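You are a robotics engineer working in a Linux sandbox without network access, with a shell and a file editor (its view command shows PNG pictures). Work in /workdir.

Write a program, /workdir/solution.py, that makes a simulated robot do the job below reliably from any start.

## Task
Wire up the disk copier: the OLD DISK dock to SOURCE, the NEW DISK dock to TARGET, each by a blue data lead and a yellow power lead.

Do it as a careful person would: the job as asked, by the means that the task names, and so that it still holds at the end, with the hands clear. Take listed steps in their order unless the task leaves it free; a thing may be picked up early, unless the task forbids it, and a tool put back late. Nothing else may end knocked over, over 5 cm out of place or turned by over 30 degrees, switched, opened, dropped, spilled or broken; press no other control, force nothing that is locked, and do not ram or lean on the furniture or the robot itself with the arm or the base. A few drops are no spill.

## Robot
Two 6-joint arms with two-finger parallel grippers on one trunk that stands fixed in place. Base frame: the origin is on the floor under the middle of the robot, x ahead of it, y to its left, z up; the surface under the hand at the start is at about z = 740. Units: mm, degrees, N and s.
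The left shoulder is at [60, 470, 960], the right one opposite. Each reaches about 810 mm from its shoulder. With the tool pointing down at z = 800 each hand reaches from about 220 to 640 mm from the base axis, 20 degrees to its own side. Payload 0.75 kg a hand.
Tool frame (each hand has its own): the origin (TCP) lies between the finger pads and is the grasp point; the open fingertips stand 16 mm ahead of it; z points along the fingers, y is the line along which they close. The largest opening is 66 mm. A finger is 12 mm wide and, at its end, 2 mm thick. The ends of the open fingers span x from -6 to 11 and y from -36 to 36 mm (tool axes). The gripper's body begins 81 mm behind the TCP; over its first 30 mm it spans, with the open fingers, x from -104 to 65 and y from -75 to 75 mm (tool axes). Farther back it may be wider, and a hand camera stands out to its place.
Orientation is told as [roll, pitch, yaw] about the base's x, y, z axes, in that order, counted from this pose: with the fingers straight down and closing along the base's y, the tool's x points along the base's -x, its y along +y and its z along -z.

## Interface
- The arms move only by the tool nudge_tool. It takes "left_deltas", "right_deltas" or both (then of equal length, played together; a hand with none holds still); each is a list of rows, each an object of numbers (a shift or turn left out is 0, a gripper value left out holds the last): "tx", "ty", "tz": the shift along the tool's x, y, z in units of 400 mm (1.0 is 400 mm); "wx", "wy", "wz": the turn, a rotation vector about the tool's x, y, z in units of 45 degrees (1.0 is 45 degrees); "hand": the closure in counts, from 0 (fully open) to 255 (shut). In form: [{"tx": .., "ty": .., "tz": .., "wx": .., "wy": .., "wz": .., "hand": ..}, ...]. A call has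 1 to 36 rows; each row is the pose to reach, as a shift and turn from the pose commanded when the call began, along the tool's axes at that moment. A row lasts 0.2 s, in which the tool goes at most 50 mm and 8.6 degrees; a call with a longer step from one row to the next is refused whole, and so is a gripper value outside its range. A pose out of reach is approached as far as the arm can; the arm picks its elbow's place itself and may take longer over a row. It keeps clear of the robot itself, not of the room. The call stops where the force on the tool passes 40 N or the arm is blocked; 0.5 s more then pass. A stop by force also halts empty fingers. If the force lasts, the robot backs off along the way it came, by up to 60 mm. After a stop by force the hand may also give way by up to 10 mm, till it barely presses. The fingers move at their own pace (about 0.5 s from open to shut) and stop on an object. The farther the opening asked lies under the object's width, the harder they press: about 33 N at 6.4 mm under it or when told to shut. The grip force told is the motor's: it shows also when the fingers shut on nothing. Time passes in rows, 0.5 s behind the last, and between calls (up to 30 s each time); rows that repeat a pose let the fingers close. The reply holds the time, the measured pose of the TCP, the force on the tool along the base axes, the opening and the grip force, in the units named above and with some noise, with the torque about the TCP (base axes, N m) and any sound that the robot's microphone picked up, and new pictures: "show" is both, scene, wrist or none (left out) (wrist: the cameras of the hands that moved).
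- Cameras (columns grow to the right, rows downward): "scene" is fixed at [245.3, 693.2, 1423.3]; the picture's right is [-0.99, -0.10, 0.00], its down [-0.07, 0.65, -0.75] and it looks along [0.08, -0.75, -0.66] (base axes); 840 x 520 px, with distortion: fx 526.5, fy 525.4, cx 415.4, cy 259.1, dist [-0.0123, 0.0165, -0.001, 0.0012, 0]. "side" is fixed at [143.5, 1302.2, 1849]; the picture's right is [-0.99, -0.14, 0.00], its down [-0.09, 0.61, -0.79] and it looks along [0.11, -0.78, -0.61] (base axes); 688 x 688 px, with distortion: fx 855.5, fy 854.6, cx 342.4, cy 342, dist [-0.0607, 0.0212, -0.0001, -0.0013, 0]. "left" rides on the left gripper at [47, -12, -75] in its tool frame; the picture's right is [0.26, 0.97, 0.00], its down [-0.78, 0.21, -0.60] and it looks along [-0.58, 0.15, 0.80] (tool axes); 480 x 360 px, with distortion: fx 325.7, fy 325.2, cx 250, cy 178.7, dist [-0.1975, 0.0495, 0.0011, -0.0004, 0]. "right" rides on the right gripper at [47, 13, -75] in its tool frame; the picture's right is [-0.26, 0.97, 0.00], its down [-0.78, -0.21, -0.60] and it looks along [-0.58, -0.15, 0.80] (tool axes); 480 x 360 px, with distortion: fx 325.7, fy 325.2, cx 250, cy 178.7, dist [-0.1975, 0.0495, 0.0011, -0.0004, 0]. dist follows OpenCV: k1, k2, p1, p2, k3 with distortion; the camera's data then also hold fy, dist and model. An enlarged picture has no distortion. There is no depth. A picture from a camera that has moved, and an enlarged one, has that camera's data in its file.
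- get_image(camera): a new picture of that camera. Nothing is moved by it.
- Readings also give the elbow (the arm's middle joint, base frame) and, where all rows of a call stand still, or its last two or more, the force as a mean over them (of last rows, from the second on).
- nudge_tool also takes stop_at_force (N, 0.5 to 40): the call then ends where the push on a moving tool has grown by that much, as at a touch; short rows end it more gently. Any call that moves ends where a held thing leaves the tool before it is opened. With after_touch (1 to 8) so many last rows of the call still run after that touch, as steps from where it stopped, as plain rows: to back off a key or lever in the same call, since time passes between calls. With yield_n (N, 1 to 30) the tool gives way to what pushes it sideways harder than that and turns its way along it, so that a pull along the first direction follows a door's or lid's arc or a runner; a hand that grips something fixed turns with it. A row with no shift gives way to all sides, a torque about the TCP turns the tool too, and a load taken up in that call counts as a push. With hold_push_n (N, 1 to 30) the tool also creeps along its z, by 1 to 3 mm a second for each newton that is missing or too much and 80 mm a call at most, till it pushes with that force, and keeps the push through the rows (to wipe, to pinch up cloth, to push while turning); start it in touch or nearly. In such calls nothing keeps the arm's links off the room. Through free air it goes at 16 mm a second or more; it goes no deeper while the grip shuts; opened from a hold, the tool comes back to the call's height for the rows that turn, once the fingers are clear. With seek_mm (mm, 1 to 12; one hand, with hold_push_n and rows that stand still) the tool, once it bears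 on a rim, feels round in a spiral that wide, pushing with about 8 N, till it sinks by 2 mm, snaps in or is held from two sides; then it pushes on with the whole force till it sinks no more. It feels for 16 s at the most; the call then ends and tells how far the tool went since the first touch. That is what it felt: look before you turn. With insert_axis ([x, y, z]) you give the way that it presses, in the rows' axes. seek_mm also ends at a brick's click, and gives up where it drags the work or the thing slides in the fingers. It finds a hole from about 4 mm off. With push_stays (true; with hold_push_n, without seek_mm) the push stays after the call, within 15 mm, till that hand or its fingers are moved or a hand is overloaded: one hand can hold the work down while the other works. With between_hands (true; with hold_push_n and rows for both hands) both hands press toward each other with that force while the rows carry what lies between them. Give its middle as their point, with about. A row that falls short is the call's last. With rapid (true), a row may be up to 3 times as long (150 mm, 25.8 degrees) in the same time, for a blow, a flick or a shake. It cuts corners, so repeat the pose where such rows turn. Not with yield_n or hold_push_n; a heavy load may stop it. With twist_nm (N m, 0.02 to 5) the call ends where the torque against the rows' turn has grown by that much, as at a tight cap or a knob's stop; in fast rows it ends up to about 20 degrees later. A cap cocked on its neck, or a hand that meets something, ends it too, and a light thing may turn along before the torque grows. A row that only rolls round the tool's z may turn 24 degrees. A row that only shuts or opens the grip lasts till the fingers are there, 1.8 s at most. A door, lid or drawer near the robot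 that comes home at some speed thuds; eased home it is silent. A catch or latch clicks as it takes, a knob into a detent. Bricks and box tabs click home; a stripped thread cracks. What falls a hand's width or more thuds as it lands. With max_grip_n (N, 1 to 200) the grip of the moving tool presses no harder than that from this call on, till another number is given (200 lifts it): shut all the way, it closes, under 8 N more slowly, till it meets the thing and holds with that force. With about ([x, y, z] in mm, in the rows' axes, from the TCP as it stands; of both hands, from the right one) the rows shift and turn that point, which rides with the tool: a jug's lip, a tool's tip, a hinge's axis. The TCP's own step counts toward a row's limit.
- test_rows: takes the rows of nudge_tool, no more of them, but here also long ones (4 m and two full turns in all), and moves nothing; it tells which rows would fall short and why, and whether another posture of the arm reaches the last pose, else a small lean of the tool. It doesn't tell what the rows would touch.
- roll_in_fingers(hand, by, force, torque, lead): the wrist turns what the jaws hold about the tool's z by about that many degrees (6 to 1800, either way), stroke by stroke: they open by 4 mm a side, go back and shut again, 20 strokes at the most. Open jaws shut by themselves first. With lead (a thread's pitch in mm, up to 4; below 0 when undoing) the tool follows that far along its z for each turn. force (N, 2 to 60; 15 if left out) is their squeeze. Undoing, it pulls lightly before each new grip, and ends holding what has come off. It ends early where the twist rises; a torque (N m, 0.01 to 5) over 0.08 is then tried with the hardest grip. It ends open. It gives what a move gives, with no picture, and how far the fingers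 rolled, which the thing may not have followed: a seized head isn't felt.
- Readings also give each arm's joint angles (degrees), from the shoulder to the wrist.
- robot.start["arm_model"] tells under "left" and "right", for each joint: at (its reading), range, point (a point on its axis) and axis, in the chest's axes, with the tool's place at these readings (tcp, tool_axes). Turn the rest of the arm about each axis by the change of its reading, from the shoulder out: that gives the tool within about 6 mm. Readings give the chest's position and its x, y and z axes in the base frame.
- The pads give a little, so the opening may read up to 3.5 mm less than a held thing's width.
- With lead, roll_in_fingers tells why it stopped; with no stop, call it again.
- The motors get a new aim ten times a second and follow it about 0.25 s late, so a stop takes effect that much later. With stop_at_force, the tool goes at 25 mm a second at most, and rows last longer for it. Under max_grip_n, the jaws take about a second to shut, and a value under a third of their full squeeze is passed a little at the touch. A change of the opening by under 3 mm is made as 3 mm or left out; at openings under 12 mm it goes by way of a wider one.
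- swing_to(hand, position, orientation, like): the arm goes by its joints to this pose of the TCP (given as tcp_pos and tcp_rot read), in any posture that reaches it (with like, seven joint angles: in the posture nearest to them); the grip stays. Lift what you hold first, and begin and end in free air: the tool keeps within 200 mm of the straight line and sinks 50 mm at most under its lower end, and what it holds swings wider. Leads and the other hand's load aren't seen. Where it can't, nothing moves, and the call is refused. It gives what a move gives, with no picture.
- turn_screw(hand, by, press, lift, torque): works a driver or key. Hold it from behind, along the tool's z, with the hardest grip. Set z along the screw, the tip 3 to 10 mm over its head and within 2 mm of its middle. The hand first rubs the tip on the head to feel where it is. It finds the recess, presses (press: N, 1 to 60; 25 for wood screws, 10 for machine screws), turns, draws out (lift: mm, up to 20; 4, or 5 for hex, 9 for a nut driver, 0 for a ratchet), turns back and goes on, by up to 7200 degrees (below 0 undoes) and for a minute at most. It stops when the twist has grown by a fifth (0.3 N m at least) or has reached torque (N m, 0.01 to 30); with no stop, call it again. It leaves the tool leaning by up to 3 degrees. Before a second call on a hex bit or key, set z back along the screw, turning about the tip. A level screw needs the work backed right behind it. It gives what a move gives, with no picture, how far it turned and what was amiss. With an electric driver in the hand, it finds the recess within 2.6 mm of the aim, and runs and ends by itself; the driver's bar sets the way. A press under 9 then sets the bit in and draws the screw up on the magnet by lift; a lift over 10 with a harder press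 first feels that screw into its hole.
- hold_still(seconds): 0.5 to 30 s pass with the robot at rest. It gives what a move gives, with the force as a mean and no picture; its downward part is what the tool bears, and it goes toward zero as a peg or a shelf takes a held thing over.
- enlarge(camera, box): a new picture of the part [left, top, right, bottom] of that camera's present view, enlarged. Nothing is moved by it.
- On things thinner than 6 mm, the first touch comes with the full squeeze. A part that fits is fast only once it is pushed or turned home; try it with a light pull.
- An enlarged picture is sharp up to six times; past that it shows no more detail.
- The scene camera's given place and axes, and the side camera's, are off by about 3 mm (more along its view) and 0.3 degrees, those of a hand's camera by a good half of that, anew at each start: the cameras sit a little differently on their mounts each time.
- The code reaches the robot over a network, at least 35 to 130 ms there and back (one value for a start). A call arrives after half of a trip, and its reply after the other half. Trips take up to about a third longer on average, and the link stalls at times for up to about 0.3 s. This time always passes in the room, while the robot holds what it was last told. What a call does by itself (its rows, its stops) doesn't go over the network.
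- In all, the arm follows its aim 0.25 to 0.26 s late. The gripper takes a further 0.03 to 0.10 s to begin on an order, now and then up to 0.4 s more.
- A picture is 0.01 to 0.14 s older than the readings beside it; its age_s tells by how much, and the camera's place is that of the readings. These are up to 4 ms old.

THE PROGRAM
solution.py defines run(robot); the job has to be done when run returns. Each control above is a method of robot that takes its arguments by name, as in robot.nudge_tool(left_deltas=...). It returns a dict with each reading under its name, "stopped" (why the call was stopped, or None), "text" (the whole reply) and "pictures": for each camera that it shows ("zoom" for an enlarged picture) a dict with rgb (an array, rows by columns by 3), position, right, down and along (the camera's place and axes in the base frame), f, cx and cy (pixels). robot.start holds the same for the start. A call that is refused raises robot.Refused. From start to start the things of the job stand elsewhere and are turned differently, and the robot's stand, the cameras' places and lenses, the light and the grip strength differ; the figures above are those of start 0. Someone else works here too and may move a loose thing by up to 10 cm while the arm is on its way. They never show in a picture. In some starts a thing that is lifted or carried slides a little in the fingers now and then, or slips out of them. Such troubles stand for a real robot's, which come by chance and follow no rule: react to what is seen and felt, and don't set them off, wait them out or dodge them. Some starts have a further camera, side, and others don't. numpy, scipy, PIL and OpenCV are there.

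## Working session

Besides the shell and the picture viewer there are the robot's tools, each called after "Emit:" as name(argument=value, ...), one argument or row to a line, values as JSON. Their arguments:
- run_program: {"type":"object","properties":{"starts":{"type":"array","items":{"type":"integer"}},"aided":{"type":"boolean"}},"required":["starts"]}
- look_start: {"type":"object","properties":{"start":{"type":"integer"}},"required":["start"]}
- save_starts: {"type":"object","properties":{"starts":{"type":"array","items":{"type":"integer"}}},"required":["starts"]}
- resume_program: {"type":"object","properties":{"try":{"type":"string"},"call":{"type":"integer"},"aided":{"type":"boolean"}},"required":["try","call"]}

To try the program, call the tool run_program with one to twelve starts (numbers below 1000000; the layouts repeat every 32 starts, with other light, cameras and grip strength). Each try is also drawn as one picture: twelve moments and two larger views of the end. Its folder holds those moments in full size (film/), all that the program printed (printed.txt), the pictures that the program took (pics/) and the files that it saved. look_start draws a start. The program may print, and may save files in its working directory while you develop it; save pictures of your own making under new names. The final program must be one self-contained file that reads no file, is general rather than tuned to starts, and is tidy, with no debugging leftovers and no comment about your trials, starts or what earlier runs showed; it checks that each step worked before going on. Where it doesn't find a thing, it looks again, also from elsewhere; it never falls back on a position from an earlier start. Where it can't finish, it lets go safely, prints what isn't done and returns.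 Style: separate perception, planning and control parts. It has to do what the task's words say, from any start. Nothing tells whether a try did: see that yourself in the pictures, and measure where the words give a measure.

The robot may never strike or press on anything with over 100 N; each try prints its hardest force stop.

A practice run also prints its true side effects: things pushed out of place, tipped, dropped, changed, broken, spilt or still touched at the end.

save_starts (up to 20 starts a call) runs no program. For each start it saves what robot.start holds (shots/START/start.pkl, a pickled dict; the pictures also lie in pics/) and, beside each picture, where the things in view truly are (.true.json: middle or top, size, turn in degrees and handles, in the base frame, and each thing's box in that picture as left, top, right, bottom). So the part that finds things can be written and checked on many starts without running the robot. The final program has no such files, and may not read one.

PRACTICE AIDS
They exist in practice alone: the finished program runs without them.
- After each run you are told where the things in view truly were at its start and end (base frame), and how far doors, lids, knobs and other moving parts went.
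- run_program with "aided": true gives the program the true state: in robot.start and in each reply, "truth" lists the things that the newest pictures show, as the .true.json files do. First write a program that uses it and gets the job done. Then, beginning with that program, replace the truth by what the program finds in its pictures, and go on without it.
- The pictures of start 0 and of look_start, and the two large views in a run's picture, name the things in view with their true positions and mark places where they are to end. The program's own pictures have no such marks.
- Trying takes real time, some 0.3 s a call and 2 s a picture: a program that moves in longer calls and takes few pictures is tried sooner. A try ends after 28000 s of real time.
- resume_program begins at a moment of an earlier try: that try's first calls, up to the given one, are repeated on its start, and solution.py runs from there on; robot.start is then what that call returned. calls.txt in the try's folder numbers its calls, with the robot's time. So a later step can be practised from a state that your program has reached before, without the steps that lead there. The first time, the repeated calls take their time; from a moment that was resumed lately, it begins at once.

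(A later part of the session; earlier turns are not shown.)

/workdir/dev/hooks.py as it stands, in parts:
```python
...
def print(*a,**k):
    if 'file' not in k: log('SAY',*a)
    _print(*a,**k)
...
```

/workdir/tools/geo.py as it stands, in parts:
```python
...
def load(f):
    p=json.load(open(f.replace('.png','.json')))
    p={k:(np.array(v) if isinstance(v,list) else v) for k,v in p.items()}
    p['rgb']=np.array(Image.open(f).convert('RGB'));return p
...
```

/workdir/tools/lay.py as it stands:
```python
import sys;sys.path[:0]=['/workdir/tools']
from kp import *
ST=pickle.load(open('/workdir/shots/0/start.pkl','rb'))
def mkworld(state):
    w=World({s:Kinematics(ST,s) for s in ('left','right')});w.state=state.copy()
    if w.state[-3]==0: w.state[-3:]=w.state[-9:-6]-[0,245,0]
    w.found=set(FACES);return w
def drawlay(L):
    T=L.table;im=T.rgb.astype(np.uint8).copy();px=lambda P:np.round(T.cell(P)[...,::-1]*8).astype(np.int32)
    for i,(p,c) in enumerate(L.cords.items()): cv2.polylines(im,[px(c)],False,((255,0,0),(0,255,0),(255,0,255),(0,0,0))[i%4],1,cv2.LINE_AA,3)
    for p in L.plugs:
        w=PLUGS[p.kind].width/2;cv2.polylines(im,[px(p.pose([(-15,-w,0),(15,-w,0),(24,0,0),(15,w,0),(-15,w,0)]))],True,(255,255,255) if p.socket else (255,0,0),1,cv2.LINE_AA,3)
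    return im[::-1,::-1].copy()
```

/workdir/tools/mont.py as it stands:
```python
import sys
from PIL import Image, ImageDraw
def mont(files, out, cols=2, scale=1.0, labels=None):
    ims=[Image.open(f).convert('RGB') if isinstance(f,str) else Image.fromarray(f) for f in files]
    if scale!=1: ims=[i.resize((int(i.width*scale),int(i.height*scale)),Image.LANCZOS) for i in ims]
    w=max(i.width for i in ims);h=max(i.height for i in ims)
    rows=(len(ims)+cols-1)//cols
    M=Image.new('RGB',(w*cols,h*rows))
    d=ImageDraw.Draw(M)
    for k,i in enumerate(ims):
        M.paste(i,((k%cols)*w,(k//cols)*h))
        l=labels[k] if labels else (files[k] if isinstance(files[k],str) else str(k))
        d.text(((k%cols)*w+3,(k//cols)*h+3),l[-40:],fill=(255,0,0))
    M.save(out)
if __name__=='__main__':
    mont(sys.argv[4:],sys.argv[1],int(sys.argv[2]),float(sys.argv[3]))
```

```bash
cd /workdir; cat src/i_skills.py src/j_job.py; cat dev/hooks.py dev/dbg.py dev/e10.py dev/res.py build.sh
```

```text
# ======================================================================================
# Control: handling one plug
# ======================================================================================

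class Handler:
    """Takes one plug with one hand and plugs it in or lays it down, checking each stage."""

    RUN_UP = 16.0
    # Where to aim, across and up from the socket's middle, at each new touch.
    AIMS = [(0, 0), (0, 0), (0, 1.1), (0, -1.1), (1.1, 0), (-1.1, 0), (1.3, 1.6), (-1.3, 1.6), (1.3, -1.6), (-1.3, -1.6)]
    # The rising push (N), and how deep the nose has to be after each (mm) if it has found the hole.
    PUSHES = [(4, 1.3), (9, 2.0), (14, 2.8), (18, 3.2), (22, 3.5), (26, 3.5), (30, 3.5), (33, 3.5)]
    HOME_GAP = 1.3

    def __init__(self, arm, planner, kind):
        self.arm, self.world, self.planner = arm, arm.world, planner
        self.kind, self.shape = kind, PLUGS[kind]
        self.hold = self.origin = None

    @property
    def holding(self):
        return self.hold is not None and -3.5 < self.arm.opening - self.shape.width < 1.5

    @property
    def tip(self):
        """The held plug's tip in the tool's axes."""
        return self.hold @ Pose(p=self.shape.tip)

    def _measure_hold(self):
        if not self.holding:
            raise Setback("the plug has slipped out")
        hold = locate_held_plug(self.arm.zoom(self.hold(-3 * EX), 20), self.kind, self.hold)
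        if hold is None:
            raise Setback("the plug sits askew in the fingers")
        self.hold = hold

    def _close_on(self, pose, hold, opening):
        tool = pose @ hold.inverse()
        run_up = -tool.R[:, 2] * self.RUN_UP
        trim = self.arm.rehearse(backed(tool, self.RUN_UP), run_up, 1.0 + (opening - self.shape.width) / 15, 4, opening)
        self.arm.approach(tool.moved(trim), run_up)
        if np.linalg.norm(self.arm.tool.p - tool.p) > 5.5:
            raise Setback("something is in the fingers' way")
        self.arm.grip(0)
        self.hold = pinched(self.arm.tool.inverse() @ pose)
        if not self.holding:
            self.release()
            raise Setback("the fingers didn't shut on the plug")

    def pick_up(self, step, eye):
        tool = step.plug.pose @ step.hold.inverse()
        self.arm.move(backed(tool, ENTRY_DISTANCE), opening=36)
        self.arm.move(backed(tool, 45), pace=25)
        view = self.arm.zoom(self.arm.tool.inverse()(step.plug.pose(-4 * EX)), 30)
        pose = locate_loose_plug(view, self.world.camera(view), step.plug, eye)
        if pose is None:
            raise Setback("the plug isn't where it was")
        self.origin = step.plug.pose
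        self._close_on(unrolled(pose), step.hold, step.opening)
        self.arm.move(backed(self.arm.tool, ENTRY_DISTANCE), pace=20)
        self._measure_hold()

    def release(self):
        self.hold = None
        self.arm.grip(max(self.arm.opening, self.shape.width) + 12)

    def lay_down(self, spot):
        tool = spot.shifted(EZ) @ self.hold.inverse()
        self.arm.move(backed(tool, ENTRY_DISTANCE), pace=25)
        self.arm.move(backed(tool, 20), pace=20)
        self.arm.move(tool.moved(-backed(tool, 20).twist_to(self.arm.tool)), pace=8)
        self.release()
        self.arm.move(backed(self.arm.tool, ENTRY_DISTANCE), pace=25)

    def _sight(self, label):
        """Finds the socket and the held plug anew; returns the tool's pose with the plug's tip at the mouth."""
        self.world.observe(self.arm.look())
        self._measure_hold()
        if self.planner.socket_cost(self.arm.side, label, self.kind, self.hold) == np.inf:
            raise Setback("held like this, the plug can't go in")
        return self.world.socket(label, self.kind) @ self.tip.inverse()

    def _depth(self, label):
        """Where the held plug's tip is, in the axes of a socket's mouth."""
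        return (self.world.socket(label, self.kind).inverse() @ self.arm.tool)(self.tip.p)

    def _push_home(self, label, tool, pushes):
        """Pushes ever harder along the socket till the plug snaps in or bottoms out; false if it won't go on."""
        inward = self.world.socket(label, self.kind).R[:, 0]
        for force, least_depth in pushes:
            self.arm.push(tool.shifted(inward * max(self._depth(label)[0], 3)), inward * force)
            depth = self._depth(label)[0]
            if self.arm.heard("snap") or depth > self.shape.nose_length + 1.5:
                return True
            if depth < least_depth or not self.holding:
                return False
        return depth > self.shape.nose_length - 0.7

    def _withdraw(self, label):
        """Draws the held plug straight out of a socket."""
        socket = self.world.socket(label, self.kind)
        self.arm.rest()
        for force in (6, 12, 17, 22, 26, 30):
            if self._depth(label)[0] > 2.5 and self.holding:
                self.arm.push(self.arm.tool, -socket.R[:, 0] * force)
        self.arm.rest()
        if self._depth(label)[0] > 2.5:
            self.release()
            raise Setback("the plug is stuck in the socket")

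    def plug_in(self, label):
        socket = self.world.socket(label, self.kind)
        inward, run_up = socket.R[:, 0], -socket.R[:, 0] * self.RUN_UP
        tool = socket @ self.tip.inverse()
        self.arm.move(tool.shifted(38 * EZ - 50 * inward), pace=25)
        self._measure_hold()
        self.arm.move((socket @ self.tip.inverse()).shifted(-26 * inward), pace=15)
        trim = self.arm.rehearse(self._sight(label).shifted(-7 * inward), run_up, 0.8, 5)
        for aim in self.AIMS:
            tool = self._sight(label).shifted(socket.R[:, 1:] @ aim)
            self.arm.approach(tool.shifted(3 * inward).moved(trim), run_up)
            miss = socket.R[:, 1:] @ (self._depth(label)[1:] - aim)
            if self._push_home(label, tool.moved(trim), self.PUSHES):
                return self._leave_in_socket()
            self._withdraw(label)
            trim[:3] -= 0.7 * miss
            self.arm.approach(tool.shifted(-7 * inward).moved(trim), run_up)
        raise Setback("the plug doesn't find the socket")

    def _leave_in_socket(self):
        self.arm.rest()
        self.release()
        self.arm.move(backed(self.arm.tool, 45), pace=15)

    def _socket_hold(self, label):
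        holds = [hold_pose(self.kind, lean, 0) for lean in Planner.SOCKET_LEANS]
        return min(holds, key=lambda hold: self.planner.socket_cost(self.arm.side, label, self.kind, hold))

    def gap(self, label):
        """Looks from near by how far a plug stands out of its socket; None if it isn't in it."""
        seat = self.world.socket(label, self.kind) @ self.shape.seat
        self.arm.move(backed(seat @ self._socket_hold(label).inverse(), 45), opening=FULL_OPENING)
        self.world.observe(self.arm.look())
        seat = self.world.socket(label, self.kind) @ self.shape.seat
        view = self.arm.zoom(self.arm.tool.inverse()(seat(-5 * EX)), 24)
        return gap_to_seat(view, self.world.camera(view), self.kind, seat)

    def make_sure(self, label):
        """Pushes a plug home again if it stands out; tells whether it is home now."""
        for attempt in range(3):
            gap = self.gap(label)
            if gap is None or gap < self.HOME_GAP or attempt == 2:
                return gap is not None and gap < self.HOME_GAP
            socket = self.world.socket(label, self.kind)
            self._close_on(socket @ self.shape.seat @ Pose(p=-gap * EX), self._socket_hold(label), self.shape.width + 14)
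            self._push_home(label, socket @ self.tip.inverse(), [(force, -5) for force, _ in self.PUSHES[2:]])
            self._leave_in_socket()

    def recover(self):
        """After a setback: puts a held plug back where it was taken, and draws the hand clear."""
        try:
            self.arm.rest()
            if self.holding and self.origin is not None:
                if self.arm.tool.p[2] < TABLE_Z + 90:
                    self.arm.move(self.arm.tool.shifted(-15 * EX), backed(self.arm.tool.shifted(-15 * EX), 45), pace=15)
                self.lay_down(self.origin)
        except Setback:
            self.arm.rest()
        self.release()
        rise = TABLE_Z + 110 - self.arm.tool.p[2]
        if rise > 0:
            self.arm.move(backed(self.arm.tool, rise), pace=20)


# ======================================================================================
# The job
# ======================================================================================

class Job:
    """Finds the boxes, then looks, plans and moves one plug at a time until all four leads are home."""

    ROUNDS = 40
    # The places from which a hand looks over the table, for the left hand.
    EYES = [(280, 90, 1110), (330, 150, 1080), (240, 60, 1060)]

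    def __init__(self, robot):
        self.robot = robot
        self.world = World({side: Kinematics(robot.start, side) for side in SIDES})
        self.arms = {side: Arm(robot, self.world, side) for side in SIDES}
        self.planner = Planner(self.world)
        self.parked = set()
        self.layout = None
        self.home = set()

    def park(self, side):
        arm = self.arms[side]
        if side not in self.parked:
            rise = [backed(arm.tool, 60)] if arm.tool.p[2] < TABLE_Z + 140 else []
            arm.move(*rise, tool_pose([300, 400 * SIDES[side], TABLE_Z + 280]), opening=FULL_OPENING)
            self.parked.add(side)

    def take_turn(self, side):
        """Gives one arm the table to itself."""
        self.park(next(other for other in SIDES if other != side))
        self.parked.discard(side)
        return self.arms[side]

    def _nearest_reachable(self, side, tool):
        """The pose, shifted toward the arm's own side as far as its reach needs."""
        for shift in range(0, 200, 15):
            if self.planner.reach_cost(side, tool.shifted(EY * SIDES[side] * shift)) < 0.3:
                return tool.shifted(EY * SIDES[side] * shift)
        return tool

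    def survey(self, side):
        """Finds the copier and the dock on this side by their print, and learns the arm's errors from them."""
        arm, sign, world = self.take_turn(side), SIDES[side], self.world
        names = []
        for faces, places in ((["old dock", "new dock"], (250, 340, 160)), (["copier"], (40, 130, -30))):
            for x, y in itertools.product((350, 300, 390), places):
                arm.move(self._nearest_reachable(side, tool_pose([x, sign * y, TABLE_Z + 150], 20 * DEG)))
                name = world.discover(arm.look(), faces)
                if name is not None:
                    names.append(name)
                    break
        for name in reversed(names):
            for offset, lean, yaw in (((-95, 45, 65), 25, -15), ((-110, 5, 105), 12, 20)):
                place = world.face(name).p + np.multiply(offset, [1, sign, 1])
                arm.move(self._nearest_reachable(side, tool_pose(place, lean * DEG, sign * yaw * DEG)))
                world.observe(arm.look())

    def look_over_table(self, side, eye):
        arm, sign, views = self.take_turn(side), SIDES[side], []
        rise = [backed(arm.tool, 60)] if arm.tool.p[2] < TABLE_Z + 140 else []
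        for swing in (28, 0, -28, -50):
            axes = turn(EX * sign * swing * DEG) @ tool_pose([0, 0, 0], -20 * DEG).R
            arm.move(*rise, Pose(axes, np.multiply(eye, [1, sign, 1]) - axes @ arm.mount.p), opening=FULL_OPENING)
            views.append(arm.look())
            rise = []
        arm.renew_command()
        table = TableMap(views, [self.world.camera(view) for view in views])
        self.layout = Layout(table, self.world, self.layout)
        self.home &= {(plug.socket, plug.kind) for plug in self.layout.plugs}

    def wired(self):
        """The links and kinds whose two sockets are seen to be joined by one lead."""
        return {(link, kind) for link in LINKS for kind in PLUGS for lead in self.layout.leads(kind)
                if {plug.socket for plug in lead} == set(link)}

    def carry_out(self, step):
        handler = Handler(self.take_turn(step.side), self.planner, step.plug.kind)
        try:
            handler.pick_up(step, self.layout.table.eye)
            if step.socket is None:
                self.planner.tried.append(step.spot @ step.hold.inverse())
                handler.lay_down(step.spot)
            else:
                handler.plug_in(step.socket)
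                if handler.make_sure(step.socket):
                    self.home.add((step.socket, step.plug.kind))
        except Setback as setback:
            print(f"Trying again: {setback}")
            self.planner.tried.append(step.plug.pose @ step.hold.inverse())
            handler.recover()

    def check_all(self):
        """Looks at each plug from near by, and pushes home any that stands out."""
        self.home = set()
        for label, kind in sorted(SOCKETS, key=lambda socket: self.world.socket(*socket).p[1]):
            side = "left" if self.world.socket(label, kind).p[1] > 0 else "right"
            handler = Handler(self.take_turn(side), self.planner, kind)
            try:
                if handler.make_sure(label):
                    self.home.add((label, kind))
            except Setback:
                handler.recover()
        return len(self.home) == len(SOCKETS)

    def work(self):
        for side in reversed(SIDES):
            self.survey(side)
        if len(self.world.found) < len(FACES):
            return
        fruitless = 0
        for _ in range(self.ROUNDS):
            first_done = self.layout is not None and all((label, kind) in self.home for label in LINKS[0] for kind in PLUGS)
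            side = list(SIDES)[(first_done + fruitless // 2) % 2]
            self.look_over_table(side, self.EYES[fruitless % len(self.EYES)])
            if len(self.wired()) == len(LINKS) * len(PLUGS) and self.check_all():
                return
            step = self.planner.next_step(self.layout)
            if step is None or (self.layout.doubt[step.plug.kind] and step.plug.partner.socket and fruitless < 2):
                fruitless += 1
                if fruitless > 5:
                    return
            else:
                fruitless = 0
                self.carry_out(step)

    def undone(self):
        wired = self.wired() if self.layout is not None else set()
        return [f"{kind} lead between {link[0]} and {link[1]}" for link in LINKS for kind in PLUGS
                if (link, kind) not in wired or any((label, kind) not in self.home for label in link)]


def run(robot):
    job = Job(robot)
    try:
        job.work()
    except (Setback, robot.Refused) as trouble:
        print(f"Stopping: {trouble}")
    for side in SIDES:
        job.park(side)
    undone = job.undone()
    print("Not done: " + "; ".join(undone) if undone else "All four leads are plugged in.")
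import time as _time
LOG=open('log.txt','w');ROB=[None]
def log(*a): print(len(ROB[0].log)-1,*a,file=LOG,flush=True)
def extra(o): return [l for l in o['text'].split('\n') if not l.startswith(('left_','right_','chest','clock','stops so','left joints allow','right joints allow'))]
def hook(owner,name,after):
    f=owner[name] if isinstance(owner,dict) else getattr(owner,name)
    def g(*a,**k):
        r=f(*a,**k);after(r,*a,**k);return r
    if isinstance(owner,dict): owner[name]=g
    else: setattr(owner,name,g)
def ang(H): return np.round(turn_vector(H.R@turn(EY*np.pi))/DEG,1)
G=globals();SHARE=[0];SUM=[]
def _bf(r,*a,**k): SHARE[0]=round(r[1],2)
hook(G,'best_fit',_bf)
def _ll(r,v,cam,plug,eye):
    keep('loose',n=len(ROB[0].log)-1,view=v,cam=cam,kind=plug.kind,prior=plug.pose,eye=eye,pose=r);log('  loose',SHARE[0],r and r.p-plug.pose.p,r and turn_vector(plug.pose.R.T@r.R)/DEG)
hook(G,'locate_loose_plug',_ll)
def _lh(r,v,kind,hold):
    keep('held',n=len(ROB[0].log)-1,view=v,kind=kind,prior=hold,pose=r);log('  held',SHARE[0],r and r.p,r and ang(r))
hook(G,'locate_held_plug',_lh)
def _gs(r,v,cam,kind,seat):
    keep('gap',n=len(ROB[0].log)-1,view=v,cam=cam,kind=kind,seat=seat,gap=r);log('  gap',SHARE[0],kind,r and round(r,2))
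hook(G,'gap_to_seat',_gs)
hook(TableMap,'__init__',lambda r,s,views,cams:setattr(s,'src',(views,cams)))
def _ly(r,s,table,world,earlier=None):
    keep('map',n=len(ROB[0].log)-1,views=table.src[0],cams=table.src[1],state=world.state.copy())
    log('MAP',table.src[0][0].side,s.choices,len(s.strays),[(p.kind[0],int(p.pose.p[0]),int(p.pose.p[1]),round(p.heading/DEG),round(p.score,2)) for p in s.plugs if not p.socket])
hook(Layout,'__init__',_ly)
def _ns(r,s,lay):
    log('STEP',r and (round(r.cost,2),r.plug.kind,r.plug.pose.p.round(),r.side,r.socket or (r.spot.p.round(),round(np.arctan2(r.spot.R[1,0],r.spot.R[0,0])/DEG)),r.hold.p,ang(r.hold)[1],r.opening))
    SUM.append('-' if r is None else r.plug.kind[0]+(r.socket or 'move')[0])
hook(Planner,'next_step',_ns)
hook(World,'discover',lambda r,s,v,n:log('discover',v.side,r,r and s.face(r).p))
hook(World,'observe',lambda r,s,v:log('  obs',r,tw(s.error(v.side,v.joints))))
hook(Arm,'rehearse',lambda r,s,pose,*a,**k:log('  rehearsed',tw(pose.twist_to(s.tool))[:3],'trim',tw(r),'q',(s.joints/DEG).round()))
hook(Arm,'grip',lambda r,s,o:o==0 and log('  grip',s.opening,s.reply[s.side+'_gripper_force'],s.force))
def _pl(r,s,*a,**k):
    if extra(s.reply): log('  !',extra(s.reply))
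hook(Arm,'_play',_pl)
_ph=Handler._push_home
def _ph2(s,label,tool,pushes):
    tr=[s._depth(label).round(1).tolist()];p=s.arm.push
    def push(pose,F): p(pose,F);tr.append((round(np.linalg.norm(F)),round(s._depth(label)[0],1),round(-s.arm.force[0])))
    s.arm.push=push
    try: r=_ph(s,label,tool,pushes)
    finally: del s.arm.push
    log('  PUSH',s.arm.side,label,s.kind,r,str(tr).replace('np.float64',''),'end',s._depth(label),s.arm.force);SUM.append('' if r else 'x');return r
Handler._push_home=_ph2
_print=print
def print(*a,**k):
    if 'file' not in k: log('SAY',*a)
    _print(*a,**k)
_run=run
def run(robot):
    ROB[0]=robot=Rec(robot);t=_time.time()
    try: _run(robot)
    finally: dump(robot);_print(' '.join(filter(None,SUM)),'real %d s'%(_time.time()-t))
import pickle
np.set_printoptions(precision=2,suppress=True,linewidth=200)
class Rec:
    def __init__(s,r): s.r=r;s.start=r.start;s.Refused=r.Refused;s.log=[('start',{},r.start)]
    def __getattr__(s,n):
        def f(**k):
            o=getattr(s.r,n)(**k);s.log.append((n,k,o));return o
        return f
KEEP=[]
def keep(tag,**k): KEEP.append(dict(tag=tag,**k))
def plain(x):
    if isinstance(x,Pose): return ('Pose',x.R,x.p)
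    if isinstance(x,View): return ('View',{k:plain(v) for k,v in x.__dict__.items() if k in ('rgb','K','dist','side','joints','read_tool','mount')})
    if isinstance(x,dict): return {k:plain(v) for k,v in x.items()}
    if isinstance(x,list): return [plain(v) for v in x]
    return x
def dump(robot):
    pickle.dump(plain(KEEP),open('keep.pkl','wb'))
    pickle.dump([(n,k,{a:b for a,b in o.items() if a!='pictures'}) for n,k,o in robot.log],open('calls.pkl','wb'))
def tw(t): return np.r_[t[:3],t[3:]/DEG]
def run(robot):
    w,A=resume(robot,'013_start7',301);a=A['right'];p0=a.read_tool
    w.state=[k for k in pickle.load(open('/workdir/runs/013_start7/keep.pkl','rb')) if k['tag']=='map' and k['n']<301][-1]['state']
    inward=EX;base=a.tool
    for f in (18,21,24,27,30,33):
        base=base.shifted(inward*((a.tool.p-base.p)@inward))
        q=a.joints_for(base);before=a.joints_for(base.shifted(-10*inward));J=a.model.forward(q)[1]
        lead=lambda F:a.SAG+a.FRICTION*np.tanh((q-before)/(0.1*DEG))+J.T@np.r_[F,np.cross(inward*21,F)]/a.STIFFNESS
        l0,l1=lead(inward*f)[0],lead(inward*f+EY)[0];fy=(np.clip(l0,-6.9*DEG,6.9*DEG)-l0)/(l1-l0)
        a._play([a.model.forward(q+lead(inward*f+EY*fy))[0]]*2,15)
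        print(f,round(fy,1),tw(p0.twist_to(a.read_tool)),a.force,extra(a.reply))
        if a.heard('snap') or a.reply['stopped']: break
    a.rest();print(a.read_tool.p-p0.p,extra(a.reply))
import pickle
np.set_printoptions(precision=2,suppress=True,linewidth=200)
def resume(robot,run,n):
    calls=pickle.load(open(f'/workdir/runs/{run}/calls.pkl','rb'));st=calls[0][2]
    rd=lambda o,s:Pose.from_reading(o[s+'_tcp_pos'],o[s+'_tcp_rot'])
    cmd={s:rd(st,s) for s in SIDES}
    for name,k,o in calls[:n+1]:
        if name=='swing_to': cmd[k['hand']]=Pose.from_reading(k['position'],k['orientation'])
        for s in SIDES:
            if s+'_deltas' in k:
                r=k[s+'_deltas'][-1]
                cmd[s]=rd(o,s) if o['stopped'] else cmd[s]@Pose(turn(np.array([r['wx'],r['wy'],r['wz']])*45*DEG),np.array([r['tx'],r['ty'],r['tz']])*400)
    w=World({s:Kinematics(st,s) for s in SIDES});arms={}
    for s in SIDES:
        a=arms[s]=Arm.__new__(Arm);a.robot,a.world,a.side,a.model=robot,w,s,w.kinematics[s];a._read(robot.start);a.command=cmd[s];a.command_known=True
    return w,arms
def extra(o): return [l[:70] for l in o['text'].split('\n') if not l.startswith(('left_','right_','chest','clock','stops so','left joints allow','right joints allow'))]
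def tw(t): return np.r_[t[:3],t[3:]/DEG]
cd /workdir; cat src/*.py dev/dbg.py dev/hooks.py "$@" > solution.py; python3 -m py_compile solution.py
```

```bash
cd /workdir; grep -h "  grip" runs/01[23]_start*/log.txt | awk '{print $3"/"$4}' | tr '\n' ' '; echo; grep -h "  obs" runs/01[23]_start*/log.txt | awk '{$1="";print}' | sed 's/\[.*//' | sed 's/[0-9]*//g' | sort | uniq -c | sort -rn | head; cat tools/lg.sh; cat tools/kp.py tools/near.py tools/seq.py; python3 - <<'E'
import pickle
s=pickle.load(open('shots/0/start.pkl','rb'));print(s['arm_model']['left']['range'])
E
```

```text
9.9/33.4 9.8/33.3 14.7/33.2 14.7/32.4 14.7/32.7 14.7/33.0 9.8/32.4 9.8/32.6 14.8/33.3 17.6/33.0 17.4/32.6 16.9/33.8 17.2/33.5 17.2/32.8 16.6/33.3 14.8/32.8 14.8/32.9 14.9/31.9 14.9/32.3 14.9/32.3 16.8/31.9 17.5/32.8 17.2/32.0 16.5/31.9 14.8/32.6 14.8/32.4 14.8/32.7 15.1/32.2 9.9/33.1 9.9/33.0 9.9/32.7 9.9/33.1 9.9/32.9 14.8/32.7 14.8/32.9 14.8/32.9 9.8/33.0 9.8/32.8 14.8/32.5 14.8/33.6 9.8/33.1 9.9/32.9 10.0/32.8 
     70  obs {'copier': } 
     42  obs {'new dock': } 
     37  obs {'old dock': } 
     19  obs {'copier': , 'new dock': } 
      8  obs {'copier': , 'old dock': } 
      4  obs {'old dock': , 'copier': } 
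grep -v -E "${3:-obs|rehearsed|gap 1.0|held (1.0|0.[89])|MAP|heard: snap}" /workdir/runs/$1/log.txt | sed -e 's/np.float64//g; s/array//g; s/, (\([-0-9.]*\)), /,\1,/g; s/  */ /g; s/; the commanded pose is now the measured one//' | awk -v r="${2:-0-9999}" 'BEGIN{split(r,a,"-")} $1>=a[1] && $1<=a[2]' | cut -c1-200
import sys,pickle,glob,warnings;sys.path[:0]=['/workdir/tools'];warnings.simplefilter('ignore')
from mont import mont
exec(''.join(open(f).read() for f in sorted(glob.glob('/workdir/src/*.py'))))
np.set_printoptions(precision=2,suppress=True,linewidth=200)
def tw(t): return np.r_[t[:3],t[3:]/DEG]
def unplain(x):
    if isinstance(x,tuple) and len(x) and isinstance(x[0],str) and x[0]=='Pose': return Pose(x[1],x[2])
    if isinstance(x,tuple) and len(x) and isinstance(x[0],str) and x[0]=='View':
        d=unplain(x[1]);K=d['K']
        return View(dict(rgb=d['rgb'],f=K[0,0],fy=K[1,1],cx=K[0,2],cy=K[1,2],dist=d['dist']),d['side'],d['joints'],d['read_tool'],d['mount'])
    if isinstance(x,dict): return {k:unplain(v) for k,v in x.items()}
    if isinstance(x,list): return [unplain(v) for v in x]
    return x
def kload(run): return unplain(pickle.load(open(f'/workdir/runs/{run}/keep.pkl','rb')))
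import sys;sys.path[:0]=['/workdir/tools']
from lay import *
from PIL import Image
def outline(v,kind,pc,im,col=(255,0,0)):
    sh=PLUGS[kind]
    for part in (sh.body(),sh.boot()):
        h=cv2.convexHull(v.pixels(pc(part)).astype(np.float32));cv2.polylines(im,[np.int32(h*8)],True,col,1,cv2.LINE_AA,3)
def sheet(ims,cols=4,w=340):
    ims=[cv2.resize(i,(w,w*3//4),interpolation=cv2.INTER_AREA) for i in ims]
    while len(ims)%cols: ims.append(ims[0]*0)
    Image.fromarray(np.vstack([np.hstack(ims[i:i+cols]) for i in range(0,len(ims),cols)])).save('/workdir/v.png')
if __name__=='__main__':
  ims=[]
  for a in sys.argv[1:]:
    run,_,sel=a.partition(':');K={k['n']:k for k in kload(run) if k['tag']!='map' and 'view' in k}
    for n in map(int,sel.split(',')):
        k=K[n];v=k['view'];im=v.rgb.copy()
        if k['tag']=='loose' and k['pose']: outline(v,k['kind'],k['cam'].inverse()@k['pose'],im)
        if k['tag']=='held': outline(v,k['kind'],v.mount.inverse()@(k['pose'] or k['prior']),im,(255,0,0) if k['pose'] else (0,255,0))
        if k['tag']=='gap': outline(v,k['kind'],k['cam'].inverse()@k['seat'],im)
        cv2.putText(im,str(n),(4,40),0,1.2,(255,0,0),2);ims.append(im)
  sheet(ims)
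import sys;sys.path[:0]=['/workdir/tools']
from lay import *
from PIL import Image
ims=[]
for a in sys.argv[1:]:
    run,_,sel=a.partition(':');M=[k for k in kload(run) if k['tag']=='map']
    for i in ([int(x) for x in sel.split(',')] if sel else range(len(M))):
        m=M[i];T=TableMap(m['views'],m['cams']);im=T.rgb.astype(np.uint8)[::-1,::-1][10:370,70:950]
        im=cv2.resize(im,None,fx=.55,fy=.55,interpolation=cv2.INTER_AREA);cv2.putText(im,f'{run[-7:]} {i} n{m["n"]}',(2,192),0,.4,(255,0,0));ims.append(im)
while len(ims)%3: ims.append(ims[0]*0)
Image.fromarray(np.vstack([np.hstack(ims[i:i+3]) for i in range(0,len(ims),3)])).save('/workdir/v.png')
[[-175.0, 175.0], [-104.0, 70.0], [0.0, 0.0], [2.0, 178.0], [-175.0, 175.0], [-105.0, 126.0], [-175.0, 175.0]]
```

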